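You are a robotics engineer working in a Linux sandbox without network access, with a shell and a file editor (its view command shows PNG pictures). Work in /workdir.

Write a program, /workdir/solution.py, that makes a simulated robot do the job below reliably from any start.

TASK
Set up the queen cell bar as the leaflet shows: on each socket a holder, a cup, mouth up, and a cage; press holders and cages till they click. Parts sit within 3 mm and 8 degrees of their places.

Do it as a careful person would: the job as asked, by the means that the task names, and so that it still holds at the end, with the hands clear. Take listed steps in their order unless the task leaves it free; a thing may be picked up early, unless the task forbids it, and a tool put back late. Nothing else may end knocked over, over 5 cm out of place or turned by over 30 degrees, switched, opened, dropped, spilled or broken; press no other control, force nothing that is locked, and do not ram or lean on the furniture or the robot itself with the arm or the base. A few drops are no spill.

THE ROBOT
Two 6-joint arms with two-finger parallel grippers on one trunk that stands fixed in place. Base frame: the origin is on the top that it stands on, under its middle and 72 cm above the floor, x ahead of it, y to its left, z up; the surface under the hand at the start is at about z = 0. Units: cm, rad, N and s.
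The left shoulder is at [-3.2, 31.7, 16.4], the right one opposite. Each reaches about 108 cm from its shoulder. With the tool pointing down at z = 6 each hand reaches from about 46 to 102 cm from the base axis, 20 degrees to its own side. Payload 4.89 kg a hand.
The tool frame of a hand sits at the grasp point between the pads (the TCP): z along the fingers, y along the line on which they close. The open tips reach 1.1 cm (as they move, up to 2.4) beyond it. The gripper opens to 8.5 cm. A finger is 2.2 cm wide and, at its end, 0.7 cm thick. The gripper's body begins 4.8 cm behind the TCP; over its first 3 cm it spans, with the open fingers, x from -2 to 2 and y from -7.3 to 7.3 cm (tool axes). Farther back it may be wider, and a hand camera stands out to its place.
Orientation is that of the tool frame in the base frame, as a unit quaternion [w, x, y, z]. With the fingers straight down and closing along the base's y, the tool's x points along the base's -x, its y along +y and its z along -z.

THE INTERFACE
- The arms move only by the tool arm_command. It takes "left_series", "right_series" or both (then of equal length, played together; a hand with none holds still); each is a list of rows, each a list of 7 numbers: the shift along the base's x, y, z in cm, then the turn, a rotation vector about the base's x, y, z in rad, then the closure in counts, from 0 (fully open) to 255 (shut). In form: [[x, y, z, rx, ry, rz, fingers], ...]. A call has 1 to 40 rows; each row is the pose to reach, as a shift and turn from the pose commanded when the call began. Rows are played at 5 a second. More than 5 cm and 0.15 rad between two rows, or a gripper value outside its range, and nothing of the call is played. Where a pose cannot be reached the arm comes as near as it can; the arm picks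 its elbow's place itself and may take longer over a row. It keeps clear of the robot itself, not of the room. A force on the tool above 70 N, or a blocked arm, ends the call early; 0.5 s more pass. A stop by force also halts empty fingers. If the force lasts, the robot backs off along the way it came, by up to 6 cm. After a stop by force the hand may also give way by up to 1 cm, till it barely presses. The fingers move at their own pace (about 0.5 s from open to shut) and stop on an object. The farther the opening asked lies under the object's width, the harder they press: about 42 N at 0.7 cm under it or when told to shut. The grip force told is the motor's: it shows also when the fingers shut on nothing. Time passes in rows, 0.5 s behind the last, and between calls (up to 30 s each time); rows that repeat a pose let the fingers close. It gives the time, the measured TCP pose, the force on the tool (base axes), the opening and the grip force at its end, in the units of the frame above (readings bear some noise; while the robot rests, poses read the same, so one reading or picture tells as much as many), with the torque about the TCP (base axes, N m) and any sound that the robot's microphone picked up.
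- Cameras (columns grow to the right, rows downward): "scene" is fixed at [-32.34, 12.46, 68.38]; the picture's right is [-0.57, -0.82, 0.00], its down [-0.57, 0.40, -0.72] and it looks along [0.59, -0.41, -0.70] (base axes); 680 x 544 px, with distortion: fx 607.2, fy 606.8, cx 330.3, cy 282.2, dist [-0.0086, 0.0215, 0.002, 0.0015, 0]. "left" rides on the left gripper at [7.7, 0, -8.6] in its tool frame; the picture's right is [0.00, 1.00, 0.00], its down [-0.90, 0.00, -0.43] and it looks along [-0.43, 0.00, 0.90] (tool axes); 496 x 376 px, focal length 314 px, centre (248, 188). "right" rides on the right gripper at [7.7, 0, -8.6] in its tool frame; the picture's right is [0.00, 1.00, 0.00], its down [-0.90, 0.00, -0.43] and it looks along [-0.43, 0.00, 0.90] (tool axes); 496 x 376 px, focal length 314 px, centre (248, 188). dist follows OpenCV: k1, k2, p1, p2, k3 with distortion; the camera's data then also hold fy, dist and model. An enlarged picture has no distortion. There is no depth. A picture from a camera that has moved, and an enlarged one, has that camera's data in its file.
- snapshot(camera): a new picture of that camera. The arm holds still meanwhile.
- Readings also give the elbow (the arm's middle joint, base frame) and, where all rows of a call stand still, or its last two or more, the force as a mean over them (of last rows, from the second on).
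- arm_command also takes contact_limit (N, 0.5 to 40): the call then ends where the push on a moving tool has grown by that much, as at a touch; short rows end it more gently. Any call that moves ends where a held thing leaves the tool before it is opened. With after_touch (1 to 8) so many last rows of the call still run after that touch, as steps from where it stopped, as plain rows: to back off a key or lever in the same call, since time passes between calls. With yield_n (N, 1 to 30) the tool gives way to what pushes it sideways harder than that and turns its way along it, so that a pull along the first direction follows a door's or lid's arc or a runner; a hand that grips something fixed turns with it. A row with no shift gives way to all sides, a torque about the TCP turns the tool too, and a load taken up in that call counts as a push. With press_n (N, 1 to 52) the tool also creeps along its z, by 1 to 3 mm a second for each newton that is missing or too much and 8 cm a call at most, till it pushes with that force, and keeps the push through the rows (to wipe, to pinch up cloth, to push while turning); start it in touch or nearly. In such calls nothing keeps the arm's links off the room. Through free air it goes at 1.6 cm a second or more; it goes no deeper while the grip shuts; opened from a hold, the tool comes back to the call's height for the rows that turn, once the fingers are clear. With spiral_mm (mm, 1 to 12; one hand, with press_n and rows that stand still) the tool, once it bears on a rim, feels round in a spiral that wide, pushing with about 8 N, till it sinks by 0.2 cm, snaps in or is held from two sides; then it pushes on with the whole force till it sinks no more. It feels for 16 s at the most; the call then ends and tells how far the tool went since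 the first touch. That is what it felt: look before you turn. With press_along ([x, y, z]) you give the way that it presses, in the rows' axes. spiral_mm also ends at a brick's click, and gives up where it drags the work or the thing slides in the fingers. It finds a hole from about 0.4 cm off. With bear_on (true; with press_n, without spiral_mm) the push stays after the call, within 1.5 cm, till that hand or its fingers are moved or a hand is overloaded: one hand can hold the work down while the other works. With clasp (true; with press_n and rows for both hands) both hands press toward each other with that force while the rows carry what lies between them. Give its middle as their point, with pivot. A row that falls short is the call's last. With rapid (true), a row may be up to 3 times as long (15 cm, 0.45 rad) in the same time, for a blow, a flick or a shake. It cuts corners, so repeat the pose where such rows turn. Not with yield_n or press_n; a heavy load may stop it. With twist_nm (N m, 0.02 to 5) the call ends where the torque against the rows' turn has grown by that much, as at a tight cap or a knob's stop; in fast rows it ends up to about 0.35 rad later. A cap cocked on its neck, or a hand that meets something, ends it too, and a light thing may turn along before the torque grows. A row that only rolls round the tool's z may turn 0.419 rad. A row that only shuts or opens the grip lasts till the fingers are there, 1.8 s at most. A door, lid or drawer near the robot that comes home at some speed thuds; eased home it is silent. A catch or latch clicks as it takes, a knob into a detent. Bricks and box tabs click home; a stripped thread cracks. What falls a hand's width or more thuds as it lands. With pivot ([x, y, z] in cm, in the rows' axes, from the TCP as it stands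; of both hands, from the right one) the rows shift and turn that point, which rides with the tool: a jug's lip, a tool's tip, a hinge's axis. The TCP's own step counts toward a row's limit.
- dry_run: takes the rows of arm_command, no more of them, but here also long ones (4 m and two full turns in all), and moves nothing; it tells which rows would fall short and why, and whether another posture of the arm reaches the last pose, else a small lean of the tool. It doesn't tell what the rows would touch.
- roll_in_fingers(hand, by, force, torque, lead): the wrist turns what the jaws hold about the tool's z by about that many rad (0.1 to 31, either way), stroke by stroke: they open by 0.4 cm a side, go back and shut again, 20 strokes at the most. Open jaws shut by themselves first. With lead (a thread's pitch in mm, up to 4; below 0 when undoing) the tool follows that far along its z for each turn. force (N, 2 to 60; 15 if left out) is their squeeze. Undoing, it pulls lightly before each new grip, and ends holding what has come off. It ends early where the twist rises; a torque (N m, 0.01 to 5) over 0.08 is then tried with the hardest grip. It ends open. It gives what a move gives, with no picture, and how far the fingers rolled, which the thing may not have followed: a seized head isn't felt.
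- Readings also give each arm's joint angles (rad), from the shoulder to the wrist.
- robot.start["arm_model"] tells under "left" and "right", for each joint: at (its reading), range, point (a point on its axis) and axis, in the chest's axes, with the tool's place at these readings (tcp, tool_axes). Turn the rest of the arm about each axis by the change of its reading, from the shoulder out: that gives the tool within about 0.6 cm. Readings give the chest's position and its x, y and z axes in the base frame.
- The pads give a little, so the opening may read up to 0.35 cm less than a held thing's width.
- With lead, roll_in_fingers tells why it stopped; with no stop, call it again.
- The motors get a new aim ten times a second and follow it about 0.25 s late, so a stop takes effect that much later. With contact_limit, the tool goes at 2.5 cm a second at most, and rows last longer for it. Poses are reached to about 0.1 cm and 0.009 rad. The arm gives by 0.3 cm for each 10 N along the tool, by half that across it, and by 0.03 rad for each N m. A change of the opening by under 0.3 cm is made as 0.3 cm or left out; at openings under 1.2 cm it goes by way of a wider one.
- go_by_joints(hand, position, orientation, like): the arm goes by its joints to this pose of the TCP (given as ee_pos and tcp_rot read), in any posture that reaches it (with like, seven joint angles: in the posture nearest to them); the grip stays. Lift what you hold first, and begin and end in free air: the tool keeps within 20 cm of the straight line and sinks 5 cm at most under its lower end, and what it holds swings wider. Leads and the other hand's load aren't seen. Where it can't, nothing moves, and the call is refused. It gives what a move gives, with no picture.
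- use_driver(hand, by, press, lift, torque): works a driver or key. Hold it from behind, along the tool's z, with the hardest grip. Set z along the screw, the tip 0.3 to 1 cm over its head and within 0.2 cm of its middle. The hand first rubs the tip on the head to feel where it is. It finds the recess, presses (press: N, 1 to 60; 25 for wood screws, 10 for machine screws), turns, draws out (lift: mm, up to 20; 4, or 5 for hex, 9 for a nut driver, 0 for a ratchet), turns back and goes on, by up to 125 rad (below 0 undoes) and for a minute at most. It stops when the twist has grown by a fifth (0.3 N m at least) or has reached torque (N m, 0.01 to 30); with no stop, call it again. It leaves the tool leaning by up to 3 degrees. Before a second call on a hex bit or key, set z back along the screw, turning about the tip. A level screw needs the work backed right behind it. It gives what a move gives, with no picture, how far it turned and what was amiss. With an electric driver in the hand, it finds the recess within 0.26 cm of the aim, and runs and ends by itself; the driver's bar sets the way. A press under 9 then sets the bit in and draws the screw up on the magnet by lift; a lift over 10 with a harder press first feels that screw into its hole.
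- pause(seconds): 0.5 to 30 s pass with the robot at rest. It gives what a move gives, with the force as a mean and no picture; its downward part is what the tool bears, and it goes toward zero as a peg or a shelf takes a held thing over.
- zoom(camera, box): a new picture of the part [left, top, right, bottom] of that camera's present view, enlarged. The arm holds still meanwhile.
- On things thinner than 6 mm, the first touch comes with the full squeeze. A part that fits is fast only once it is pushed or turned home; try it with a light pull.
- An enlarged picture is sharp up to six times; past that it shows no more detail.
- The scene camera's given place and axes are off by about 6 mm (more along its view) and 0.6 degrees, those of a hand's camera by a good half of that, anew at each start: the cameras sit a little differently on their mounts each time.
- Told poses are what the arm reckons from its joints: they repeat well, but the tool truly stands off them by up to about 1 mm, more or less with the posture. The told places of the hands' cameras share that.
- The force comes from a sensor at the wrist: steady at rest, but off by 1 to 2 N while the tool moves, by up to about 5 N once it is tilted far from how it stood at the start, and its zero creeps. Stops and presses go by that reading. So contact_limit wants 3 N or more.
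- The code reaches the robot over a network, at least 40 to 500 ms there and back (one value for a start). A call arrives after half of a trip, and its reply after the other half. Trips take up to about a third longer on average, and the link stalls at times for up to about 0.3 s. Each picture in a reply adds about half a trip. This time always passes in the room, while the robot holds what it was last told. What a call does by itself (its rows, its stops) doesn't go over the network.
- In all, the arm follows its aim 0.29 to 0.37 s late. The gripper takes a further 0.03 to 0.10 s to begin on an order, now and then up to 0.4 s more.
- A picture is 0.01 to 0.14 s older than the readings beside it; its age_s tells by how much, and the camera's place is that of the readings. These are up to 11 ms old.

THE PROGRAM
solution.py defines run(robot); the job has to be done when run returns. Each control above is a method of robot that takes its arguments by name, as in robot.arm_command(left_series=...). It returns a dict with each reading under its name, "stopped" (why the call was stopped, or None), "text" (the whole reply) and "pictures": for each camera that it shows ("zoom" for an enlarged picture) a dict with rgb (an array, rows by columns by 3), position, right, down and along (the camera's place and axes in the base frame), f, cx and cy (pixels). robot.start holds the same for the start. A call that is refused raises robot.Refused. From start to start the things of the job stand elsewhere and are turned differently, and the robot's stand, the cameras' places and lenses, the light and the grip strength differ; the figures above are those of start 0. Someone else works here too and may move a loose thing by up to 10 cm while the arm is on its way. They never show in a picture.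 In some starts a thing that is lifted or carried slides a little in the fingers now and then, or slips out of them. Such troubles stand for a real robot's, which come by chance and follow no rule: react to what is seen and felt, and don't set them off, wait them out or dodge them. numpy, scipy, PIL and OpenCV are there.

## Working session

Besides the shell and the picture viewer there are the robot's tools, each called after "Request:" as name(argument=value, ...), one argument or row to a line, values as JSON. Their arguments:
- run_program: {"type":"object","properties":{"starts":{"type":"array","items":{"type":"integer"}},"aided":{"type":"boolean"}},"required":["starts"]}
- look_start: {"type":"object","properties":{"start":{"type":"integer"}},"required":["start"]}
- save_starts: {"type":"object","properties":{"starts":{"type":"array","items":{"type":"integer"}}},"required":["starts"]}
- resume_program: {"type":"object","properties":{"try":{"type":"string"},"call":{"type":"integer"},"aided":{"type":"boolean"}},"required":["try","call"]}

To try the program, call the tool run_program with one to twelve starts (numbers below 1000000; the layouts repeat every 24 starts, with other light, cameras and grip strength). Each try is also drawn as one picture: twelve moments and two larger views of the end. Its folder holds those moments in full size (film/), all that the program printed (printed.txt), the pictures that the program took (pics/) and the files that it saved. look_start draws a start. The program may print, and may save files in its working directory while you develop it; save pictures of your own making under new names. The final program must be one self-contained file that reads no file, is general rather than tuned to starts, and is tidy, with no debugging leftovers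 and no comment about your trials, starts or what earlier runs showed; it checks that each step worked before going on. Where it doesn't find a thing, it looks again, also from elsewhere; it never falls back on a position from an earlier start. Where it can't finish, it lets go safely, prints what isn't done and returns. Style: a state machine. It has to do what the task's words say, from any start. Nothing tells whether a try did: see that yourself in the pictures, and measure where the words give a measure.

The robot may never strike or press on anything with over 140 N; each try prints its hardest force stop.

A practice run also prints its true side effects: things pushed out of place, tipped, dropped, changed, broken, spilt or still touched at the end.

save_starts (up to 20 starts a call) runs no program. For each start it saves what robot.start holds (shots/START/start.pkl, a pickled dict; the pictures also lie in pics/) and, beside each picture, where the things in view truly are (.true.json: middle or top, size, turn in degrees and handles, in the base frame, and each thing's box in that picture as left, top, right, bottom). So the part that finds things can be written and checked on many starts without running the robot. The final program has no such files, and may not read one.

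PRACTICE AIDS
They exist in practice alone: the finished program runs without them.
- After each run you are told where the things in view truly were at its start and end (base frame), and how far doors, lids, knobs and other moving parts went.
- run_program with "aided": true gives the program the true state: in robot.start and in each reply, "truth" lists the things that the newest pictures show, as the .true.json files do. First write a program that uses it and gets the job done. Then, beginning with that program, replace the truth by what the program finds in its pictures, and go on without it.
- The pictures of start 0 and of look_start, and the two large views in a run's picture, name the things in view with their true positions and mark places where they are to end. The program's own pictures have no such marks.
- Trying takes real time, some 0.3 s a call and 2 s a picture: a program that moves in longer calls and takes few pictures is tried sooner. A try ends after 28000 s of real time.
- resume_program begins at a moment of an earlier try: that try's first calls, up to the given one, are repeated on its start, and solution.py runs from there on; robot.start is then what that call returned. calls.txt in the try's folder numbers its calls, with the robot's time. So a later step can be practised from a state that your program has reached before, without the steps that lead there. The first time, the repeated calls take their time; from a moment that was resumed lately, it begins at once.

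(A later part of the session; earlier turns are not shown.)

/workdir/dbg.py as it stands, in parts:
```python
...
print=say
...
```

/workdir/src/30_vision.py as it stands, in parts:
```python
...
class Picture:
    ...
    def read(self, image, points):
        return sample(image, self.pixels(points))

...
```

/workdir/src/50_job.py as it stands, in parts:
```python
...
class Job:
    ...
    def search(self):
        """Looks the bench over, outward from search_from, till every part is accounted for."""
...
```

```bash
cd /workdir && sed -n '/def mounted_parts/,/def room_at/p' src/10_room.py; cat dbg.py; cat sm.py; cat seg.sh; cat ex/drop.py; cat mk.sh
```

```text
    def mounted_parts(self):
        return [self.seated(index, kind) for index, count in enumerate(self.mounted)
                for kind in STEPS[:count + (index in self.unfinished)]]

    def missing(self, kind):
        """How many parts of this kind are neither mounted nor known to lie about."""
        return len(SOCKETS) - sum(part.kind is kind and part.failures < MOST_FAILURES
                                  for part in self.loose + self.mounted_parts())

    def lacks_parts(self):
        return any(self.missing(kind) > 0 for kind in STEPS)

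    def on_bench(self, points, margin=0.0):
        spots = local(self.bar, points)[..., :2]
        return ((spots - margin > BENCH[0]) & (spots + margin < BENCH[1])).all(-1)

    def bar_corners(self, margin):
        return [place(self.bar, grid(*[(-half - margin, half + margin) for half in (length, width)],
                                     (0, height)) + (middle, 0, 0))
                for middle, length, width, height in BAR_BLOCKS + ((0.0, 10.0, 0.6, PEG_TOP),)]

    def floors(self, point, doubt=0.3):
        """The heights at which a part may rest whose middle is over this point, give or take doubt."""
        along, across, _ = abs(local(self.bar, point))
        off_cradle = max(along - CRADLE[0], across - CRADLE[1])
        off_bar = max(along - BAR_HALF_LENGTH, across - BAR_HALF_WIDTH)
        off_holder = min((norm((point - self.socket(index))[:2]) - 0.5
                          for index in self.sockets_for(CUP)), default=np.inf)
        return [height for height, off in ((0.0, 0.5 - off_cradle),
                                           (CRADLE[2], max(off_cradle, 0.5 - off_bar)),
                                           (BAR_TOP, off_bar),
                                           (CUP.entry - 0.05, off_holder)) if off < doubt]

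    def other(self, arm):
        return next(each for each in self.arms if each is not arm)

    def to_furniture(self, points, care=None):
        """Room between points and the large fixed things, less a margin for each."""
        x, y, z = np.moveaxis(points, -1, 0)
        gaps = [(to_column(points, np.zeros(2), 5.0, 4.5), 1.1),
                (to_column(points, np.zeros(2), 4.6, 9.0), 0.6),
                (to_corner(abs(x) - 7.6, abs(y) - 2.7, abs(z - 10.0) - 1.2), 0.7),
                (to_corner(np.hypot(x + 7.0, y) - 3.7, abs(z - 10.5) - 1.7), 0.7),
                (to_capsule(points, (-0.8, 0.0, 11.0), (-19.0, 0.0, 102.0), 2.0), 1.0)]
        for arm in self.arms:
            gaps += [(to_column(points, arm.base, 7.3, 6.8), 3.0),
                     (to_column(points, arm.base, 6.3, 23.0), 1.9)]
        if self.leaflet is not None:
            across, back, _ = np.moveaxis(local(self.leaflet, points), -1, 0)
            face = z * np.cos(LEAFLET_SLOPE) - back * np.sin(LEAFLET_SLOPE)
            profile = np.maximum(np.maximum(face, back - LEAFLET_DEPTH), z - LEAFLET_HEIGHT)
            gaps.append((to_corner(abs(across) - LEAFLET_HALF_WIDTH, profile), 1.2))
        if self.bar is not None:
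            gaps.append((WALL_BEHIND_BAR - local(self.bar, points)[..., 1], 0.0))
        gaps += [(to_column(points, *thing), 1.5) for thing in self.bulky]
        return np.min([gap - (care or self.care) * margin for gap, margin in gaps], 0)

    def to_work(self, points, skip=None):
        """Room between points and the bar and the parts; skip is a part or a socket's index."""
        gaps = [to_part(points, part) for part in self.loose if part is not skip]
        if self.bar is not None:
            x, y, z = np.moveaxis(local(self.bar, points), -1, 0)
            gaps += [to_corner(abs(x - middle) - length, abs(y) - width, z - height)
                     for middle, length, width, height in BAR_BLOCKS]
            for index, count in enumerate(self.mounted):
                count += index in self.unfinished
                if index != skip:
                    top = STEPS[count - 1].seat + STEPS[count - 1].length if count else PEG_TOP
                    radius = CAGE.radius if count == len(STEPS) else 1.1
                    gaps.append(to_column(points, self.socket(index), radius, top))
        return np.min(gaps, 0) - 0.25 * self.care if gaps else np.full(points.shape[:-1], np.inf)

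    def clearance(self, arm, joints, opening, held=None, skip=None, floor=0.0):
        """Least room around an arm in each posture; below zero it may touch something."""
        joints = np.atleast_2d(joints)
        result = np.full(len(joints), -np.inf)
        reached = ~np.isnan(joints[:, 0])
        if not reached.any():
            return result
        tool, limbs = arm.forward(joints[reached]), arm.limbs(joints[reached])
        balls = hand_balls(opening)
        if held is not None:
            balls = np.vstack([balls, part_balls(held)])
        groups = [(balls[:, :3] @ tool[:, :3, :3].swapaxes(1, 2) + tool[:, None, :3, 3], balls[:, 3])]
        for (start, end, radius), count in zip(limbs[:0:-1], (4, 4, 4, 8, 4, 7)):
            groups.append((np.linspace(end, start, count, axis=1), np.full(count, radius)))
        points = np.concatenate([group[0] for group in groups], 1)[:, :-2]
        radii = np.concatenate([group[1] for group in groups])[:-2]
        gaps = self.to_furniture(points)
        other = self.other(arm)
        other_limbs, other_tool = other.limbs(other.joints), other.forward(other.joints)
        other_limbs.append((place(other_tool, [0, 0, -4]), place(other_tool, [2, 0, -10]), 8.5))
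        for limb in other_limbs:
            gaps = np.minimum(gaps, to_capsule(points, *limb) - 2.2)
        hand, wrist = len(balls), len(balls) + 8
        for limb, count in zip(limbs, (wrist, wrist, wrist, hand)):
            gaps[:, :count] = np.minimum(gaps[:, :count], to_capsule(points[:, :count], *limb) - 2.0)
        low = points[..., 2] - radii < 13.0
        gaps[low] = np.minimum(gaps[low], self.to_work(points[low], skip))
        to_floor = np.where(radii > 1.0, points[..., 2] - 0.5, np.inf)
        gaps = np.minimum(gaps, points[..., 2] - floor if floor else to_floor)
        result[reached] = (gaps - radii).min(1)
        return result

    def in_sight(self, eyes, targets, arm=None, joints=None):
        """Whether nothing large is between eyes and targets, with the arm in these postures."""
        shares = np.linspace(0, 1, 17)[:, None] ** 1.4
        points = (1 - shares) * targets[..., None, :] + shares * eyes[..., None, :]
        gaps = self.to_furniture(points, LEAST_CARE)
        for each in self.arms:
            for limb in each.limbs(joints if each is arm else each.joints)[:4]:
                gaps = np.minimum(gaps, to_capsule(points, *limb) - 0.5)
        return (gaps > 0).all(-1)

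    def route(self, arm, goal, opening, held=None):
        """A clear way to the goal, as closely spaced joint angles, or None."""
        def room_at(joints):


# ---- development hooks
import pickle,time,traceback,builtins
from copy import deepcopy
np.set_printoptions(precision=2,suppress=True,linewidth=200)
_out=open('out.txt','w');_clock=[0,0,0];_fits=[];_pics={};_state=['']
def say(*a): builtins.print(*a,file=_out,flush=True)
print=say
def _pid(p):
    if not hasattr(p,'n'): return -1
    _pics[p.n]=({k:v for k,v in p.data.items() if k!='rgb'},p.pose,p.screens,p.bench_colour);return p.n
_oi=Picture.__init__
def _init(s,data,*a,**k): _oi(s,data,*a,**k);s.data=data
Picture.__init__=_init
_os=Hand.shoot
def _shoot(s,*a,**k):
    p=_os(s,*a,**k);_clock[1]+=1;p.n=_clock[1];_pid(p);return p
Hand.shoot=_shoot
_or=Hand.read
def _read(s,r):
    _or(s,r);_clock[0]=r['clock']
    s.extra={k[:14]:(str(v).split('): ')[-1].split('; the comm')[0][:110] if 'as much as' not in str(v) else 'touch') for k,v in r.items() if not k.startswith(('left_','right_','chest','stopped in','arm_model','stops so')) and k not in('text','truth','pictures','clock') and 'allow a turn' not in k and v is not None}
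Hand.read=_read
_op=Hand.play
def _play(s,moves,opening=None,**k):
    p0=s.pose;r=_op(s,moves,opening,**k);_clock[1]+=1
    say(f'    #{_clock[1]} {s.name[0]} n{len(moves)} at{s.pose[:3,3]} err{(difference(s.pose,p0)-moves[-1])[:3]} F{s.force} w{s.width}/{s.squeeze:.0f}',f'low{place(s.pose,s.held.along(0.))}' if s.held else '',s.extra or '')

    return r
Hand.play=_play
def _wrap(name,show):
    f=globals()[name]
    def g(p,*a,**k):
        _clock[2]+=1;a0=deepcopy([x for x in a if not isinstance(x,Room)]);r=f(p,*a,**k);_clock[2]-=1
        if not _clock[2]:
            fz=lambda x:('part',x.kind.name,x.centre,x.axis,x.known) if isinstance(x,Part) else ('kind',x.name) if isinstance(x,Kind) else x
            _fits.append((name,_state[0],_pid(p),[fz(x) for x in a0],[fz(x) for x in (r if isinstance(r,tuple) else (r,))]));say(f'    p{p.n} {name}',show(a0,r))
        return r
    globals()[name]=g
_sp=lambda a,r:f'{a[0].name} none at {a[1]}' if r[0] is None else f'{r[0].kind.name} {r[0].centre} {r[0].axis} found {r[1]:.2f}'+(f' d{r[0].centre-a[0].centre} {np.degrees(norm(np.cross(r[0].axis,a[0].axis))):.1f}deg' if isinstance(a[0],Part) else '')
for _n in('fit_part','fit_resting','find_part','fit_held'): _wrap(_n,_sp)
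_wrap('with_ends_told',lambda a,r:f'{r.axis} {r.known}')
_mb=Job.measure_bar
def _mbar(s,p,sl):
    b=s.room.bar;r=_mb(s,p,sl);_fits.append(('bar',_state[0],_pid(p),[b,sl],[s.room.bar]));say(f'    p{p.n} bar {r} {s.room.bar[:2,3]} {np.degrees(bearing(s.room.bar[:3,0])):.2f}');return r
Job.measure_bar=_mbar
def _ws(n):
    f=getattr(Job,n)
    def g(s):
        _state[0]=n;gr=s.grip
        say(f'{n.upper()} t={_clock[0]:.0f} #{_clock[1]} {s.room.mounted} loose {len(s.room.loose)}',f'{gr.arm.name} {gr.part.kind.name}{gr.part.centre} {gr.part.axis} tilt {np.degrees(lean_of(gr.pose[2,:3])):.0f} cost {gr.cost:.1f} sock {gr.socket} fails {gr.part.failures}' if n=='approach' else '')
        r=f(s)
        if n=='find_leaflet': say('  leaflet',None if s.room.leaflet is None else s.room.leaflet[:2,3],s.room.bulky)
        return r
    setattr(Job,n,g)
for _s in State:
    if _s is not State.DONE: _ws(_s.name.lower())
_run=run
_truth={};_TN={'holder':'cup holder','cup':'cell cup','cage':'cell cage'};CAP=750
def _true(kind,c):
    T=[t for t in _truth.get('last',[]) if t['name']==_TN[kind.name]]
    return min(T,key=lambda t:norm(t['centre']-c)) if T else None
def _tell(tag,part):
    t=_true(part.kind,part.centre)
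    if t: say(f'  TRUE {tag} {part.kind.name} d{t["centre"]-part.centre} tilt {t["tilt"]} yaw {t["yaw"]}')
    return t
_mh=Hand.see_held
def _mheld(s,g,sl):
    r=_mh(s,g,sl);g=s.held.moved(s.pose);n='ref' if _state[0]=='pick' else 'held';t=_tell(n,g);_fits.append((n,_state[0],_clock[1],[('part',g.kind.name,g.centre,g.axis,True),s.pose,t],[]));return r
Hand.see_held=_mheld
_ms=Job.measure_seated
def _mseat(s,i,k):
    r=_ms(s,i,k);t=_tell(f'seated{i}',s.room.seated(i,k));_fits.append(('seat',_state[0],_clock[1],[t],[]));return r
Job.measure_seated=_mseat
_ts=Job.take_stock
def _tst(s,*a,**k):
    T=[];o=s.hand.shoot
    def sh(*a):
        p=o(*a)
        if not T: T.append(_truth.get('last',[]))
        return p
    s.hand.shoot=sh
    try: r=_ts(s,*a,**k)
    finally: del s.hand.shoot
    for t in T[0]:
        if t['name'] in _TN.values() and s.lost and _state[0]=='search' and not any(_TN[p.kind.name]==t['name'] and norm(p.centre-t['centre'])<.8 for p in s.room.loose+s.room.mounted_parts()): say(f'    p{r[0].n} missed',t['name'],t['centre'],t['tilt'],local(s.room.bar,np.array(t['centre'])),k)
    return r
Job.take_stock=_tst
_ex=Job.examine
def _exa(s,*a):
    p=_ex(s,*a)
    if p and 'last' in _truth:
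        t=_true(p.kind,p.centre)
        if not t or norm(t['centre']-p.centre)>.6 or p.lying!=(45<t['tilt']<135): say('PHANTOM',_clock[1],p.kind.name,p.centre,t and (t['centre'],t['tilt']))
    return p
Job.examine=_exa
class _Stop(BaseException): pass
class _Robot:
    def __init__(s,r): s.r=r;s.start=r.start;s.Refused=r.Refused
    def __getattr__(s,n):
        def f(**k):
            if _clock[1]>CAP: raise _Stop()
            r=getattr(s.r,n)(**k)
            _truth['text']=r.get('text')
            if 'truth' in r: _truth['last']=r['truth']
            return r
        return f
def run(robot):
    t0=time.time();robot=_Robot(robot)
    try: _run(robot)
    except _Stop: say('CAPPED')
    except Exception: say('CRASH',traceback.format_exc())
    say('real',round(time.time()-t0),'cpu',round(time.process_time()))
    pickle.dump((_pics,_fits),open('dbg.pkl','wb'))
import re,sys,glob
AB={'APPROACH':'A','PICK':'p','ALIGN':'a','INSERT':'i','RELEASE':'r','VERIFY':'v','PUSH_HOME':'h','INSPECT':'?','SEARCH':'S','REVIEW':'R','PUT_DOWN':'D','LET_GO':'L','RECOVER':'!','FINISH':'F','TAKE_OFF':'T'}
for pat in sys.argv[1:]:
  for f in sorted(glob.glob(f'/workdir/runs/{pat}*/out.txt'),key=lambda f:int(re.findall(r'start(\d+)',f)[0])):
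    G=[['',0,'']];end='';t=0;n=0;last=''
    for l in open(f):
        m=re.match(r'([A-Z_]+) t=(\d+) #(\d+)',l)
        if m:
            if last=='SEARCH' and int(m[3])>n: G[-1][2]+=str(int(m[3])-n)
            t=m[2];n=int(m[3]);last=m[1]
            if m[1]=='APPROACH':
                k=re.search(r'(left|right) (\w+)\[(.*?)\]',l);xy=k[3].split();G.append([{'holder':'H','cup':'c','cage':'G'}[k[2]],f'#{m[3]}{k[1][0]}({float(xy[0]):.0f},{float(xy[1]):.0f})',''])
            else: G[-1][2]+=AB.get(m[1],'')
        elif l.startswith('Socket'): end+='+' if 'complete' in l else '-'
        elif l.startswith('real'): end+=' '+l.strip()
        elif l.startswith('DROP'): G[-1][2]+='*'
        elif 'DROP' in l: pass
        elif re.match(r'[A-Z]',l): G[-1][2]+='W' if 'no clear way' in l and 'interrupted' in l else 'w' if 'no clear way' in l else 'f' if 'given up: the arm fell' in l else '$' if 'held thing left' in l else f'<{l.strip()[:22 if l[0]=="P" else 50]}>'
    o=[]
    for k,w,s in G:
        nom={'H':'pairvhv','c':'pairv','G':'pairv','':''}[k]
        o.append(k+s[len(nom):] if s.startswith(nom) and not s[len(nom):].startswith('h') else k+'~'+s[3:] if s.startswith('pDL') else f'[{k}{w}{s}]')
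    print(f.split('/')[3],' '.join(o),end,f't{t} #{n}')
seg () 
{ 
    awk -v a="$2" -v b="$3" '{ if (match($0,/^ +[#p][0-9]+/)) {n=substr($1,2)+0}; if (n>=a && n<=b) print }' runs/$1/out.txt | sed -E "s/ +/ /g; s/.?'stops so far[^}]*}//; s/ err\[[^]]*\]//; s/\[ /[/g; s/ \]/]/g" | grep -v '^CHOOSE' | cut -c1-${4:-200}
}
CAP=1000
_rng=np.random.default_rng();_drop={'n':{},'when':None}
_opk=Job.pick
def _pick(s):
    k=s.grip.part.kind.name;_drop['when']=None;_drop['hand']=s.hand
    if _drop['n'].get(k,0)<DROPS[k] and _rng.random()<.7 and not s.grip.part.failures and not (s.grip.part.lying and k!='cage') and s.grip.part.axis[2]>-.5:
        _drop['when']=_rng.choice(['pick','align']);_drop['n'][k]=_drop['n'].get(k,0)+1
    return _opk(s)
Job.pick=_pick
DROPS={'holder':2,'cup':2,'cage':2}
def _arm_command(s,**k):
    if _clock[1]>CAP: raise _Stop()
    h=_drop.get('hand');key=next(x for x in k if x.endswith('series'));rows=k[key];fire=False
    if _drop['when']==_state[0] and h.held is not None and norm(np.array(rows[-1][:3]))>2:
        fire=True;_drop['when']=None;i=int(_rng.integers(1,max(len(rows)-4,4)))
        op=int((FULL_OPENING-h.held.span()-.45)*COUNTS_PER_CM);sh=rows[0][6]
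        rows=rows+[rows[-1]]*6
        k[key]=rows[:i]+[r[:6]+[op] for r in rows[i:i+2]]+[rows[i+1][:6]+[op]]*2+[rows[i+1][:6]+[sh]]*2
    r=s.r.arm_command(**k)
    if 'truth' in r: _truth['last']=r['truth']
    if fire: r=dict(r);r['stopped']='DROP';say('DROP',np.array(r[key[:-7]+'_ee_pos']))
    return r
_Robot.arm_command=_arm_command
_se=Job.search
def _search(s):
    if s.sweeps and s.search_from is _drop.get('from'): return State.CHOOSE
    _drop['from']=s.search_from;r=_se(s);s.sweeps=3*bool(s.sweeps);return r
Job.search=_search
_sw=Job.sweep
Job.sweep=lambda s,spots,reach:_sw(s,spots,min(reach,30) if s.sweeps else reach)
#!/bin/sh
cd /workdir; if [ "$1" = final ]; then cat src/*.py > solution.py; else cat src/*.py dbg.py $@ > solution.py; fi; python3 -m py_compile solution.py; date
```

```bash
cd /workdir && python3 sm.py 016; . ./seg.sh; seg 016_start23 335 420 190
```

```text
016_start4 S30 H [H#71l(17,-4)p*!S4??] [H#88l(37,-19)pa*!rvS7???] [H#118r(-10,-11)pa$!S5?] [H#137r(34,-11)S8?] H H~ H H~ [H#238r(16,0)pa$!S6?] H~ HRS c [c#322r(26,6)pa*!S5] c c [c#374r(30,3)] c~ [c#391l(27,-5)S?] cRS???? G [G#452l(41,-22)p*!S7?] G~ G G~ G G~ [G#547r(44,-22)paiaiDL?] GRSF ++++ real 1588 cpu 123 t1056 #601
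016_start7 S26 H [H#67l(18,15)pa*!S8] [H#84l(20,13)pa*!S6] H [H#130l(23,10)pairvS14] H [H#200l(28,-0)pairvhvhvhv] [c#276l(38,8)p*!S<PHANTOM 287 cup [38.22>7?] [c#293l(38,-9)p*!S<PHANTOM 305 cup [37.89>9?] c [c#328l(25,36)pS8] c [c#359l(38,-9)pa$!rvS8] [c#385l(44,-7)] c???? [G#414l(13,-9)p*!S6?] [G#431l(17,7)pa*!rvS144] [G#593r(39,-16)pa$!S41?] G G G~ GF +-++ real 1671 cpu 190 t1157 #720
016_start10 S31 H [H#72l(25,24)pa*!S14] [H#95l(3,19)p*!S3?] H [H#142r(15,34)pS3] H HRS [c#220r(32,16)pa*!rvS9] [c#247r(15,22)p*!S6?] c c c [c#312l(14,21)paiaDL??] [c#346l(35,0)paiaiDL?] [c#375l(35,0)paiaiDL?] [c#403l(35,0)paiaiDL?] [c#430l(35,0)paiaDLS142???] [G#605r(39,-13)pa*!rvS61?] [G#689r(47,-0)?S7?S14???] G~ c~ [c#755r(39,12)pa$!S13?] cRS [G#807r(30,-18)pa*!S12??] G G~ G G~ G [G#926r(16,-47)pD$!S8?] GRSF ++++ real 2718 cpu 326 t1822 #974
016_start11 S32 [H#43l(22,-33)pa*!S6?] H [H#96l(8,-15)pa*!S5] H H H~ [H#189l(10,-22)p!S5?] H~ HRS [c#252l(19,-27)p*!S6?] [c#268l(30,-13)p*!S8?] c c c [c#334r(31,-14)<PHANTOM 338 cage [ 26.>pa$!S8?] [c#356r(29,-11)paiaiD$!S4?] [c#390r(23,-35)pD$!S4?S111???S47??] [G#574r(49,-41)p*!S35?] [G#619r(44,-22)p*!S39?] G G G~ GF +++- real 1746 cpu 208 t1134 #740
016_start12 S37 [H#48l(32,-12)p*!S<PHANTOM 67 holder [ 33>10] H [H#100l(33,-13)] [H#107l(2,-19)p*!S<PHANTOM 122 holder [  >4?] H H~ H H~ HRS c c [c#292r(24,-39)p*!S7?] [c#311r(13,-26)pa*!S5??] c c~ cRS???? [G#388r(30,-36)pa*!rvS189] [G#595r(40,-57)p*!S64?] G [G#692r(37,-57)pairvhv] G~ GF +-++ real 1726 cpu 225 t1062 #757
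016_start21 S26 [H#37l(25,-10)p*!S10] [H#56l(30,-17)p*!S10???] HS221 [H#350r(-2,-11)paD<PUT_DOWN was interrupt>!DL?] [H#373r(7,-7)pSww96] [H#477l(0,-12)paiaiDL?] [H#503l(3,-21)paD<PUT_DOWN was interrupt>!DL?S<PHANTOM 541 holder [ 2>www79] [H#606l(21,-16)S<PHANTOM 646 holder [ 2>78?Sfff197] H [H#919r(32,-9)paiaiDL?S<CAPPED>]  real 2192 cpu 434 t1293 #951
016_start22 S17 H H [H#88l(31,-13)p*!S9?] [H#109l(18,-39)pa*!S8] [H#126l(24,-38)] H H~ HRS [c#209r(13,-7)p*!S6?] c c [c#262l(10,-27)p*!S4??] c c~ cRS??? [G#336r(55,-44)p*!S7?] [G#353r(55,-34)pa*!S5?] [G#371r(42,-46)pairvhv] G G~ G G~ GRSF ++++ real 1300 cpu 87 t864 #497
016_start23 S<PHANTOM 29 cage [ 17.3>28 [H#39l(32,-16)p*!S9???] [H#63l(-2,15)pa*!rvhvS193] [H#291l(-3,8)paiaDL?] H [H#346r(9,1)paiaiDL?] [H#380r(-7,-17)paiaiDL?] [H#406r(-7,-17)paiaiDL?] [H#432r(-7,-17)paiaiDL?] [H#458r(-7,-17)pa$!S75?] H~? [H#562r(34,-35)paiaiDL?] [H#589r(35,-35)paiaiDL?] [H#616r(34,-35)paiaiDL?] [H#643r(35,-35)paiaiDL?] [H#671r(34,-35)paiaiDL] H~ [H#709r(-11,-12)paiaiDL?] [H#742r(-2,-21)paiaiDL?] [H#769r(-2,-21)paiaiDL?] [H#796r(-2,-21)paiaiDL?] [H#823r(-2,-21)pa$!S84???] H~??? H~?? H~ [H#966l(24,-36)paiaiDL?] [H#996l(-7,-17)p<CAPPED>]  real 2636 cpu 289 t1585 #1000
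 #335 l n1 at[26.48 -21.5 7.17] F[-0.5 1.3 5.] w1.76/28 low[26.46 -21.54 4.09] 
RELEASE t=525 #335 [0, 0, 0, 0] loose 11 
 #336 l n1 at[26.51 -21.48 7.06] F[-0.1 0. 0.4] w2.75/0 
 #337 l n4 at[26.49 -21.43 12.98] F[0. 0.1 0.4] w2.75/0 
VERIFY t=528 #337 [0, 0, 0, 0] loose 11 
 p338 fit_part holder [26.5 -21.5 5.21] [-0.01 0.01 1.] found 0.99 d[0.02 0.04 0.51] 0.8deg
 p338 with_ends_told [-0.01 0.01 1.] True
 TRUE seated3 holder d[-0.09 -0.07 0.4] tilt 1 yaw 58.0
PUSH_HOME t=528 #338 [0, 0, 0, 0] loose 11 
 #339 l n3 at[26.49 -21.56 10.63] F[-0.2 0.2 0.4] w0.76/0 
 #340 l n13 at[26.48 -21.57 8.5] F[0.5 -0.1 1.5] w0.76/0 {'stopped': 'touch'}
 #341 l n1 at[26.49 -21.58 8.49] F[-0.7 1.3 7.] w0.76/0 
 #342 l n1 at[26.49 -21.61 8.34] F[-0.9 1.9 11.1] w0.76/0 
 #343 l n1 at[26.49 -21.6 8.14] F[-1.2 2.2 11.3] w0.76/0 {'heard': 'snap'}
 #344 l n1 at[26.48 -21.59 8.14] F[1.2 -0.3 4.7] w0.76/0 
 #345 l n4 at[26.47 -21.51 12.9] F[0.1 -0.1 0.3] w3.28/0 
VERIFY t=540 #345 [0, 0, 0, 0] loose 11 
 p346 fit_part holder [26.54 -21.53 4.88] [0. -0.01 1.] found 0.99 d[0.05 0.01 0.18] 0.6deg
 p346 with_ends_told [0. -0.01 1.] True
 TRUE seated3 holder d[0.01 -0.07 0.] tilt 1 yaw 58.0
APPROACH t=540 #346 [0, 0, 0, 1] loose 11 right holder[9.46 0.71 1.] [0. 0. 1.] tilt 45 cost 9.4 sock 2 fails 0
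 #347 l n18 at[25.64 17.64 62.53] F[0.2 -0.3 0.3] w8.48/0 
 #348 r n25 at[51.57 -30.98 32.71] F[-1. 1.7 0.1] w8.51/0 
 #349 r n20 at[10.36 3.92 7.76] F[-2.8 0.2 1.7] w3.31/0 
 p351 find_part cage [11.53 -8.99 2.55] [0.98 -0.18 0.] found 0.00
 p352 find_part holder none at [-3.28 -11.82 1.4]
 p353 find_part holder none at [3. -12.25 1.4]
 p354 find_part holder none at [21.56 1.89 1.4]
 p355 find_part holder none at [22.26 4.2 1.4]
 p356 find_part holder none at [4.43 2.76 1.4]
 p357 fit_resting holder [9.42 0.76 1.] [0. 0. 1.] found 1.12 d[-0.04 0.06 0.] 0.0deg
 p357 with_ends_told [0. 0. 1.] True
PICK t=558 #357 [0, 0, 0, 1] loose 11 
 #358 r n11 at[9.8 1.98 2.88] F[-2.8 -0.1 1.2] w3.31/0 
 #359 r n1 at[9.8 1.99 2.89] F[-2.9 0. 1.8] w1.8/24 low[9.47 0.76 0.01] 
 p360 fit_held holder [9.42 0.72 1.09] [-0. 0. 1.] found 0.93 d[-0.01 -0.03 0.11] 0.0deg
 TRUE ref holder d[0.06 -0.06 0.02] tilt 0 yaw 8.0
 #361 r n4 at[10.23 3.97 7.86] F[-2.5 -0.3 1.] w1.8/23 low[9.9 2.75 4.98] 
ALIGN t=569 #361 [0, 0, 0, 1] loose 10 
 #362 r n14 at[23.08 -16.42 8.59] F[-2.9 0.9 10.9] w1.8/24 low[22.17 -17.33 5.72] 
 p363 bar True [20.12 -15.22] -45.02
 #364 r n1 at[23.14 -16.43 8.58] F[-6.7 1.1 18.1] w1.8/24 low[22.22 -17.31 5.7] 
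 p365 fit_held holder [22.25 -17.3 6.84] [0.01 -0. 1.] found 0.86 d[0.02 0.01 0.07] 0.0deg
 TRUE held holder d[-0.05 -0.02 0.04] tilt 2 yaw -22.0
INSERT t=574 #365 [0, 0, 0, 1] loose 10 
 #366 r n10 at[23.19 -16.44 8.54] F[-1.7 0.9 1.9] w1.8/24 low[22.27 -17.32 5.66] {'stopped': 'touch'}
 #367 r n1 at[23.12 -16.41 8.54] F[-2.3 1. 4.9] w1.8/24 low[22.25 -17.31 5.65] 
ALIGN t=577 #367 [0, 0, 0, 1] loose 10 
 #368 r n3 at[23.23 -16.43 8.52] F[-5. 1.5 12.8] w1.8/24 low[22.31 -17.33 5.64] 
 p369 bar True [20.11 -15.18] -45.06
 #370 r n1 at[23.2 -16.44 8.52] F[-3.5 1.3 16.1] w1.8/24 low[22.3 -17.33 5.64] 
 p371 fit_held holder [22.27 -17.3 6.78] [-0. 0. 1.] found 0.86 d[0.01 0.01 0.08] 0.0deg
 TRUE held holder d[0.01 -0.02 0.11] tilt 1 yaw -22.0
INSERT t=580 #371 [0, 0, 0, 1] loose 10 
 #372 r n10 at[23.18 -16.44 8.49] F[-1.7 0.8 1.4] w1.8/24 low[22.28 -17.34 5.61] {'stopped': 'touch'}
 #373 r n1 at[23.19 -16.43 8.49] F[-2.4 0.3 5.3] w1.8/24 low[22.3 -17.33 5.61] 
PUT_DOWN t=582 #373 [0, 0, 0, 1] loose 10 
 #374 r n26 at[1.23 -13.94 11.19] F[-0.1 -1. 0.4] w1.8/24 low[2.02 -14.4 8.18] 
 #375 r n8 at[-7.98 -17.2 7.78] F[0.7 1.2 0.7] w1.8/24 low[-6.89 -16.57 4.89] 
LET_GO t=591 #375 [0, 0, 0, 1] loose 10 
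 #376 r n14 at[-7.92 -17.2 3.02] F[0.6 0.2 0.9] w1.8/24 low[-6.83 -16.57 0.13] {'stopped': 'touch'}
 #377 r n1 at[-7.92 -17.2 3.02] F[1. 0.5 0.6] w3.24/0 low[-6.83 -16.57 0.13] 
 #378 r n4 at[-7.92 -17.21 8.05] F[0.4 0.5 0.2] w3.24/0 
INSPECT t=598 #378 [0, 0, 0, 1] loose 11 
 #379 r n6 at[-10.91 -19.02 16.1] F[0.3 0.4 0.] w8.51/0 
 p380 fit_resting holder [-6.74 -16.55 1.] [0. 0. 1.] found 1.12 d[0.15 0.02 0.] 0.0deg
 p380 with_ends_told [0. 0. 1.] True
APPROACH t=601 #380 [0, 0, 0, 1] loose 11 right holder[-6.74 -16.55 1.] [0. 0. 1.] tilt 0 cost 1.3 sock 2 fails 1.3
 #381 r n7 at[-6.73 -16.43 7.99] F[-0.2 0.3 0.3] w3.31/0 
 p383 find_part holder none at [-1.47 -5.49 1.4]
 p384 fit_resting holder [-6.75 -16.53 1.] [0. 0. 1.] found 1.12 d[-0.01 0.01 0.] 0.0deg
 p384 with_ends_told [0. 0. 1.] True
PICK t=605 #384 [0, 0, 0, 1] loose 11 
 #385 r n10 at[-6.75 -16.57 3.07] F[-0.5 0.8 0.2] w3.31/0 
 #386 r n1 at[-6.75 -16.56 3.09] F[-0.5 0.2 0.6] w1.76/24 low[-6.75 -16.56 0.02] 
 p387 fit_held holder [-6.7 -16.58 1.05] [-0. -0. 1.] found 0.93 d[0.04 -0. 0.02] 0.0deg
 TRUE ref holder d[0.04 0.08 -0.03] tilt 0 yaw 144.0
 #388 r n4 at[-6.71 -16.52 7.96] F[-0.1 0.9 -1.1] w1.76/24 low[-6.69 -16.52 4.89] 
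ALIGN t=613 #388 [0, 0, 0, 1] loose 10 
 #389 r n22 at[22.22 -17.32 8.76] F[-2.7 -0.8 7.6] w1.76/24 low[22.22 -17.33 5.69] 
 p390 bar True [20.08 -15.25] -44.97
 #391 r n1 at[22.23 -17.31 8.76] F[-3.4 -1.6 13.3] w1.76/24 low[22.23 -17.32 5.69] 
 p392 fit_held holder [22.2 -17.33 6.74] [-0. 0. 1.] found 0.86 d[0. -0. 0.01] 0.0deg
 TRUE held holder d[-0.03 0. -0.01] tilt 0 yaw 9.0
INSERT t=620 #392 [0, 0, 0, 1] loose 10 
 #393 r n11 at[22.24 -17.3 8.76] F[0. 1. 1.5] w1.76/24 low[22.25 -17.3 5.69] {'stopped': 'touch'}
 #394 r n1 at[22.22 -17.33 8.76] F[-0.7 1.7 5.6] w1.76/24 low[22.23 -17.33 5.69] 
ALIGN t=622 #394 [0, 0, 0, 1] loose 10 
 #395 r n3 at[22.24 -17.36 8.76] F[0.5 3.4 10.7] w1.76/24 low[22.23 -17.35 5.69] 
 p396 bar True [20.09 -15.2] -45.06
 #397 r n1 at[22.22 -17.35 8.76] F[-2.2 3.2 16.4] w1.76/24 low[22.22 -17.35 5.69] 
 p398 fit_held holder [22.18 -17.36 6.76] [-0. -0. 1.] found 0.85 d[-0. -0.01 0.02] 0.0deg
 TRUE held holder d[-0.02 0.02 -0.01] tilt 0 yaw 9.0
INSERT t=625 #398 [0, 0, 0, 1] loose 10 
 #399 r n11 at[22.14 -17.42 8.78] F[-0.2 0.9 0.9] w1.76/24 low[22.14 -17.42 5.71] {'stopped': 'touch'}
 #400 r n1 at[22.15 -17.41 8.79] F[-0.9 0.2 6.6] w1.76/24 low[22.14 -17.43 5.72] 
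PUT_DOWN t=628 #400 [0, 0, 0, 1] loose 10 
 #401 r n22 at[-6.76 -16.52 7.88] F[-0.5 0.1 -0.4] w1.76/24 low[-6.76 -16.53 4.81] 
LET_GO t=633 #401 [0, 0, 0, 1] loose 10 
 #402 r n14 at[-6.78 -16.55 3.09] F[-0.7 -0.3 1.] w1.76/24 low[-6.78 -16.56 0.02] 
 #403 r n1 at[-6.78 -16.55 3.09] F[-0.2 0.1 0.1] w3.28/0 low[-6.78 -16.56 0.02] 
 #404 r n4 at[-6.8 -16.57 8.08] F[-0.1 0.7 -0.7] w3.28/0 
INSPECT t=640 #404 [0, 0, 0, 1] loose 11 
 #405 r n9 at[-9.99 -19.91 16.15] F[0.6 0.8 -0.4] w8.51/0 
 p406 fit_resting holder [-6.77 -16.53 1.] [0. 0. 1.] found 1.12 d[-0.01 -0. 0.] 0.0deg
 p406 with_ends_told [0. 0. 1.] True
APPROACH t=643 #406 [0, 0, 0, 1] loose 11 right holder[-6.77 -16.53 1.] [0. 0. 1.] tilt 0 cost 1.3 sock 2 fails 2.6
 #407 r n9 at[-6.82 -16.49 8.07] F[0.2 0.8 0.2] w3.24/0 
 p409 find_part holder none at [-1.48 -5.43 1.4]
 p410 fit_resting holder [-6.77 -16.53 1.] [0. 0. 1.] found 1.11 d[-0. 0.01 0.] 0.0deg
 p410 with_ends_told [0. 0. 1.] True
PICK t=647 #410 [0, 0, 0, 1] loose 11 
 #411 r n11 at[-6.77 -16.53 3.] F[-0.2 0.1 0.2] w3.24/0 
 #412 r n1 at[-6.77 -16.52 3.02] F[0. 0.5 0.5] w1.76/28 low[-6.78 -16.54 0.02] 
 p413 fit_held holder [-6.76 -16.55 1.04] [0. 0.01 1.] found 0.94 d[0.03 -0.01 0.03] 0.0deg
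 TRUE ref holder d[-0.02 0.04 -0.01] tilt 0 yaw 144.0
 #414 r n4 at[-6.73 -16.52 8.01] F[-0.4 -0.1 -0.3] w1.76/28 low[-6.71 -16.53 5.01] 
ALIGN t=655 #414 [0, 0, 0, 1] loose 10 
 #415 r n22 at[22.19 -17.34 8.69] F[-2.6 0. 5.3] w1.76/28 low[22.2 -17.34 5.69] 
 p416 bar True [20.06 -15.21] -44.90
 #417 r n1 at[22.2 -17.33 8.69] F[-2.8 -0.9 9.1] w1.76/29 low[22.21 -17.33 5.69] 
 p418 fit_held holder [22.2 -17.28 6.72] [-0. 0. 1.] found 0.88 d[-0. -0. 0.01] 0.0deg
 TRUE held holder d[0.08 -0.04 0.02] tilt 0 yaw 9.0
INSERT t=662 #418 [0, 0, 0, 1] loose 10 
 #419 r n10 at[22.2 -17.34 8.69] F[-0.3 0.5 0.9] w1.76/29 low[22.21 -17.34 5.69] {'stopped': 'touch'}
 #420 r n1 at[22.19 -17.31 8.69] F[0.8 -1.5 5.9] w1.76/29 low[22.2 -17.3 5.69] 
ALIGN t=665 #420 [0, 0, 0, 1] loose 10 
```

```bash
cd /workdir && . ./seg.sh; seg 016_start23 72 104 170; echo; seg 016_start21 480 500 170
```

```text
 #72 l n1 at[22.51 -17.56 10.99] F[0.6 -0.4 0.] w2.84/0 
 #73 l n5 at[22.48 -17.55 17.] F[0.4 0.1 -0.3] w2.84/0 
VERIFY t=113 #73 [0, 0, 0, 0] loose 12 
 p74 fit_part holder [22.51 -17.72 5.75] [0.05 -0.09 0.99] found 1.00 d[0.11 -0.4 1.05] 6.0deg
 p74 with_ends_told [0.05 -0.09 0.99] True
 TRUE seated2 holder d[0.1 -0.38 0.8] tilt 6 yaw -116.0
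PUSH_HOME t=113 #74 [0, 0, 0, 0] loose 12 
 #75 l n10 at[22.4 -17.32 10.58] F[0.1 0.1 -0.3] w0.68/0 
 #76 l n13 at[22.42 -17.34 8.8] F[0.3 0.3 0.1] w0.68/0 {'stopped': 'touch'}
 #77 l n1 at[22.37 -17.32 8.77] F[0.7 0.7 5.7] w0.68/0 
 #78 l n1 at[22.41 -17.36 8.69] F[1. -0.2 10.] w0.68/0 
 #79 l n1 at[22.42 -17.33 8.59] F[-0.2 -0.8 13.] w0.68/0 
 #80 l n1 at[22.48 -17.47 8.48] F[-0.2 -0.5 18.8] w0.68/0 
 #81 l n1 at[22.48 -17.48 8.45] F[0.5 0.4 25.8] w0.68/0 
 #82 l n1 at[22.48 -17.49 8.44] F[-0.1 2.1 30.9] w0.72/1 
 #83 l n1 at[22.49 -17.49 8.43] F[-1. 2.7 37.2] w0.72/1 
 #84 l n1 at[22.5 -17.49 8.42] F[-3.3 3.8 44.6] w0.72/2 
 #85 l n1 at[22.5 -17.48 8.42] F[-1.9 4. 48.8] w0.76/2 
 #86 l n1 at[22.5 -17.49 8.41] F[-2.3 4.2 50.6] w0.76/3 
 #87 l n1 at[22.5 -17.5 8.41] F[-2.5 4.9 53.1] w0.79/3 
 #88 l n1 at[22.29 -17.16 8.41] F[-2.7 4.9 18.2] w0.0/14 
 #89 l n1 at[22.3 -17.15 8.46] F[-0.3 2.3 7.3] w0.0/12 
 #90 l n1 at[22.29 -17.13 8.49] F[0.1 0.8 2.8] w0.0/12 
 #91 l n4 at[22.34 -17.22 11.06] F[0.1 -0.2 -0.5] w0.79/0 {'stopped': 'the held thing left the tool'}
VERIFY t=137 #91 [0, 0, 0, 0] loose 12 
 p92 fit_part holder [22.39 -17.45 4.77] [-0. -0.04 1.] found 0.39 d[-0.01 -0.13 0.07] 2.5deg
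 TRUE seated2 holder d[-0.1 -0.28 0.2] tilt 19 yaw -126.0
 #93 l n9 at[15.93 -20.66 20.62] F[-0.7 -1. 0.] w8.51/0 
 p94 bar True [20.18 -15.25] -44.92
 p95 fit_part holder [22.3 -17.83 5.] [0.01 -0.01 1.] found 0.33 d[0. -0.46 0.3] 0.8deg
 TRUE seated2 holder d[-0. -0.23 0.2] tilt 19 yaw -126.0
 #96 l n5 at[21.35 -17.9 15.58] F[-0.6 -0.5 0.4] w8.51/0 
 p97 bar True [20.17 -15.25] -44.97
 p98 fit_part holder [22.29 -17.89 5.01] [0.01 -0.01 1.] found 0.42 d[0. -0.52 0.31] 0.7deg
 TRUE seated2 holder d[0.01 -0.23 0.2] tilt 19 yaw -126.0
SEARCH t=143 #98 [0, 0, 0, 0] loose 12 
 #99 l n8 at[22.58 -11.45 38.68] F[1.7 0.8 -1.3] w8.51/0 
 p101 find_part holder none at [47.8 -16.01 1.4]
 p102 find_part holder none at [58.92 -12.8 1.4]
 p103 find_part holder none at [62.58 -11.25 1.4]
 p104 find_part holder none at [53.3 -15.09 1.4]
 p100 missed cup holder [22.3, -17.6, 4.9] 19 [3.17 -0.16 4.9] {}

 p480 find_part holder none at [1.6 -5.42 1.4]
 p481 fit_resting holder [0.21 -12.11 1.] [0. 0. 1.] found 1.12 d[-0.03 0.09 0.] 0.0deg
 p481 with_ends_told [0. 0. 1.] True
PICK t=621 #481 [0, 0, 0, 0] loose 11 
 #482 l n10 at[0.41 -12.36 3.11] F[1.4 0.7 0.2] w3.33/0 
 #483 l n1 at[0.41 -12.36 3.12] F[1.7 0.6 0.5] w1.79/25 low[0.18 -12.13 0.01] 
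 p484 fit_held holder [0.21 -12.17 1.05] [-0. 0. 1.] found 0.79 d[0.03 -0.03 0.02] 0.0deg
 TRUE ref holder d[0.02 0.04 -0.04] tilt 0 yaw 66.0
 #485 l n4 at[0.41 -12.29 8.07] F[1.4 0.3 -0.7] w1.79/25 low[0.18 -12.04 4.96] 
ALIGN t=628 #485 [0, 0, 0, 0] loose 10 
 #486 l n16 at[21. -15.84 8.91] F[-1.6 1.8 10.2] w1.79/25 low[20.75 -16.08 5.8] 
 p487 bar True [27.19 -22.3] -45.03
 #488 l n1 at[20.99 -15.78 8.84] F[-4.5 -0.2 15.4] w1.79/25 low[20.74 -16.03 5.73] 
 p489 fit_held holder [20.69 -16.11 6.57] [0.01 0.01 1.] found 0.62 d[-0.1 -0.14 -0.2] 0.0deg
 TRUE held holder d[0.04 0.01 -0.05] tilt 3 yaw 156.0
INSERT t=634 #489 [0, 0, 0, 0] loose 10 
 #490 l n11 at[21.07 -15.68 8.84] F[1.7 1.1 2.6] w1.79/24 low[20.84 -15.91 5.73] {'stopped': 'touch'}
 #491 l n1 at[21.03 -15.68 8.83] F[0.1 0.8 6.4] w1.79/25 low[20.83 -15.9 5.72] 
ALIGN t=637 #491 [0, 0, 0, 0] loose 10 
 #492 l n3 at[21.08 -15.7 8.83] F[0.4 2.3 11.] w1.79/25 low[20.85 -15.92 5.72] 
 p493 bar True [27.21 -22.29] -45.15
 #494 l n1 at[21.08 -15.73 8.81] F[-0.6 3.6 15.7] w1.79/25 low[20.84 -15.96 5.7] 
 p495 fit_held holder [21.04 -15.76 6.86] [0. 0. 1.] found 0.77 d[0.16 0.15 0.16] 0.0deg
 TRUE held holder d[0.05 -0.05 0.01] tilt 3 yaw 156.0
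INSERT t=640 #495 [0, 0, 0, 0] loose 10 
 #496 l n10 at[21.07 -15.73 8.8] F[1.4 0.7 1.4] w1.79/25 low[20.83 -15.96 5.69] {'stopped': 'touch'}
 #497 l n1 at[21.06 -15.71 8.77] F[0.1 1.1 6.1] w1.79/26 low[20.84 -15.94 5.66] 
PUT_DOWN t=643 #497 [0, 0, 0, 0] loose 10 
 #498 l n10 at[3.49 -20.77 7.96] F[1.7 0.6 0.5] w1.79/25 low[3.18 -20.76 4.85] 
LET_GO t=646 #498 [0, 0, 0, 0] loose 10 
 #499 l n14 at[3.54 -20.77 3.21] F[1. 0.3 0.2] w1.79/25 low[3.23 -20.76 0.1] 
 #500 l n1 at[3.53 -20.78 3.15] F[1.3 0.1 0.2] w3.28/0 low[3.22 -20.77 0.04] 
```

```bash
cd /workdir && cat > ex/slips.py <<'E'
import re,glob,sys
for f in sorted(glob.glob('/workdir/runs/0*/out.txt')):
    L=open(f).read().split('\n');ap='';st='';picks=0;prev='';out=[]
    for i,l in enumerate(L):
        if l.startswith('APPROACH'): ap=l
        m=re.match(r'([A-Z_]+) t=(\d+)',l)
        if m:
            st=m[1];t=m[2]
            if st=='PICK': picks+=1
        if 'held thing left' in l and l.startswith('    #'):
            g=re.search(r'(left|right) (\w+)\[(.*?)\] \[(.*?)\] tilt (\S+)',ap)
            a=re.search(r'at\[(.*?)\]',l)[1];p=re.search(r'at\[(.*?)\]',prev)[1]
            out.append(f'   {st} t{t} pick{picks} {l.split()[0]} {l.split()[2]} {g[2] if g else ""} az{g[4].split()[2] if g else ""} tilt {g[5] if g else ""} from [{" ".join(p.split())}] to [{" ".join(a.split())}] '+re.search(r'w\S+',prev[prev.index("F["):])[0])
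        if l.startswith('    #') and 'at[' in l: prev=l
    if picks: print(f.split('/')[3],'picks',picks,end='; ' if not out else '\n')
    for o in out: print(o)
E
python3 ex/slips.py
```

```text
010_start2 picks 16
   PICK t553 pick14 #399 n4 cup az0. tilt 33 from [39.73 5.39 2.82] to [39.62 5.45 7.86] w1.19
   PUT_DOWN t649 pick16 #470 n15 cup az1. tilt 0 from [40.58 5.95 8.35] to [40.58 5.97 6.2] w1.19
010_start3 picks 12; 011_start13 picks 15; 011_start14 picks 16
   PUSH_HOME t166 pick3 #131 n1 holder az1. tilt -12 from [29.27 -24.35 8.03] to [29.12 -24.1 8.09] w0.0
011_start15 picks 16
   PUSH_HOME t80 pick1 #74 n1 holder az1. tilt 0 from [28.53 4.15 8.07] to [28.4 4.28 8.11] w0.07
   PUSH_HOME t167 pick3 #135 n1 holder az1. tilt 0 from [28.5 -7.88 8.06] to [28.33 -7.62 8.12] w0.0
011_start17 picks 13
   PUSH_HOME t72 pick1 #68 n1 holder az1. tilt 0 from [20.78 -15.89 8.05] to [20.62 -15.59 8.13] w0.0
011_start18 picks 9
   PUSH_HOME t70 pick1 #69 n1 holder az1. tilt 0 from [23.41 -5.67 8.] to [23.31 -5.59 8.05] w0.0
   PICK t523 pick8 #362 n4 cage az0. tilt 39 from [40.1 -13.75 2.78] to [40.12 -13.81 7.83] w2.69
011_start19 picks 13
   PUSH_HOME t164 pick3 #146 n1 holder az1. tilt -12 from [28.43 7.08 8.06] to [28.32 7.15 8.12] w0.19
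011_start2 picks 14
   PUSH_HOME t246 pick2 #180 n1 holder az1. tilt 0 from [28.45 9.13 8.08] to [28.21 8.87 8.15] w0.0
   PUSH_HOME t335 pick4 #246 n4 holder az1. tilt 0 from [28.33 -3.04 8.12] to [28.21 -3.12 10.42] w0.43
013_start0 picks 13; 013_start1 picks 12
   PICK t348 pick5 #258 n4 cup az1. tilt 0 from [36.5 1.1 3.13] to [36.49 1.07 8.11] w1.16/17
013_start14 picks 13; 013_start20 picks 3; 013_start23 picks 11
   ALIGN t66 pick1 #46 n8 holder az1. tilt 0 from [32.37 -15.66 8.01] to [14.51 -9.25 8.62] w1.8/24
013_start3 picks 11; 013_start4 picks 10
   PUSH_HOME t100 pick1 #80 n4 holder az1. tilt 0 from [20.8 -15.95 8.07] to [20.78 -15.95 9.29] w0.0/10
013_start5 picks 12
   PUSH_HOME t96 pick1 #63 n4 holder az1. tilt 0 from [28.48 14. 8.05] to [28.43 14. 10.78] w0.0/17
013_start6 picks 6; 013_start7 picks 17
   LET_GO t565 pick12 #339 n15 cup az1. tilt 0 from [40.73 6.02 8.33] to [40.73 6.05 5.36] w1.2/17
013_start8 picks 11; 013_start9 picks 10; 014_start20 picks 10
   PUSH_HOME t294 pick5 #188 n1 holder az-0. tilt 62 from [28.24 -13.91 8.18] to [28.11 -13.68 8.27] w0.0/15
   PUSH_HOME t338 pick5 #218 n1 holder az-0. tilt 62 from [28.37 -14.05 8.19] to [28.21 -13.88 8.23] w0.0/16
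014_start3 picks 13; 014_start4 picks 13
   PUSH_HOME t110 pick1 #78 n1 holder az1. tilt 0 from [20.88 -15.91 8.06] to [20.77 -15.66 8.09] w0.25/5
014_start6 picks 14; 014_start7 picks 9; 014_start9 picks 15; 015_start10 picks 14
   PICK t1550 pick9 #722 n4 cage az0. tilt 45 from [40.17 -11.52 2.74] to [40.18 -11.51 7.57] w2.69/40
015_start12 picks 17
   PUSH_HOME t401 pick8 #276 n4 holder az0. tilt 51 from [33.56 -28.56 8.5] to [33.44 -28.53 10.93] w0.65/2
015_start21 picks 14; 015_start22 picks 17; 015_start4 picks 37
   ALIGN t688 pick17 #372 n19 cup az0. tilt 39 from [49.36 -22.11 22.35] to [45.17 -24.58 13.38] w1.21/18
015_start7 picks 12; 016_start10 picks 30
   ALIGN t1388 pick21 #767 n21 cup az-0. tilt 62 from [39.43 14.05 7.4] to [26.4 -2.28 14.32] w1.16/18
   PUT_DOWN t1749 pick29 #935 n16 cage az0. tilt -30 from [43.59 -31.97 25.61] to [25.84 -26.63 14.72] w2.58/40
016_start11 picks 23
   PICK t266 pick7 #197 n4 holder az-0. tilt 57 from [11.53 -23.06 2.41] to [11.54 -23.05 7.48] w1.77/32
   ALIGN t506 pick15 #345 n25 cup az0. tilt 57 from [32.7 -14.55 7.46] to [31.39 -21.06 13.16] w1.21/19
   PUT_DOWN t585 pick16 #383 n21 cup az0. tilt 39 from [34.97 -27.19 8.55] to [28.41 -38.9 9.29] w1.15/18
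   PUT_DOWN t614 pick17 #398 n23 cup az0. tilt 33 from [23.01 -34.88 7.89] to [24.39 -36.4 9.15] w1.15/21
016_start12 picks 21; 016_start21 picks 9
   PUSH_HOME t146 pick3 #121 n1 holder az1. tilt -18 from [20.36 -15.46 8.57] to [20.36 -15.46 8.65] w0.17/0
016_start22 picks 22; 016_start23 picks 26
   PUSH_HOME t113 pick2 #91 n4 holder az1. tilt 0 from [22.29 -17.13 8.49] to [22.34 -17.22 11.06] w0.0/12
   ALIGN t743 pick9 #467 n21 holder az1. tilt 0 from [-6.81 -16.67 8.01] to [5.52 -13.05 9.86] w1.76/24
   ALIGN t1333 pick21 #831 n21 holder az0. tilt 62 from [-0.89 -20.02 7.34] to [18.16 -16.36 10.06] w1.76/24
016_start4 picks 26
   ALIGN t183 pick4 #129 n38 holder az1. tilt 0 from [-9.8 -11.4 8.] to [-9.91 -10.4 19.68] w1.8/24
   ALIGN t415 pick9 #248 n23 holder az0. tilt 62 from [15.88 2.03 7.32] to [20.69 -1.07 11.93] w1.77/25
016_start7 picks 21
   PUSH_HOME t339 pick7 #244 n1 holder az1. tilt 0 from [28.49 3.16 8.22] to [28.32 3.33 8.28] w0.0/13
   ALIGN t578 pick13 #368 n8 cup az1. tilt 0 from [37.67 -9.25 8.12] to [30.46 -9.17 10.33] w1.2/17
   ALIGN t962 pick17 #602 n22 cage az-0. tilt 33 from [40.24 -17.13 7.8] to [39.99 -12.57 12.45] w2.68/33
```

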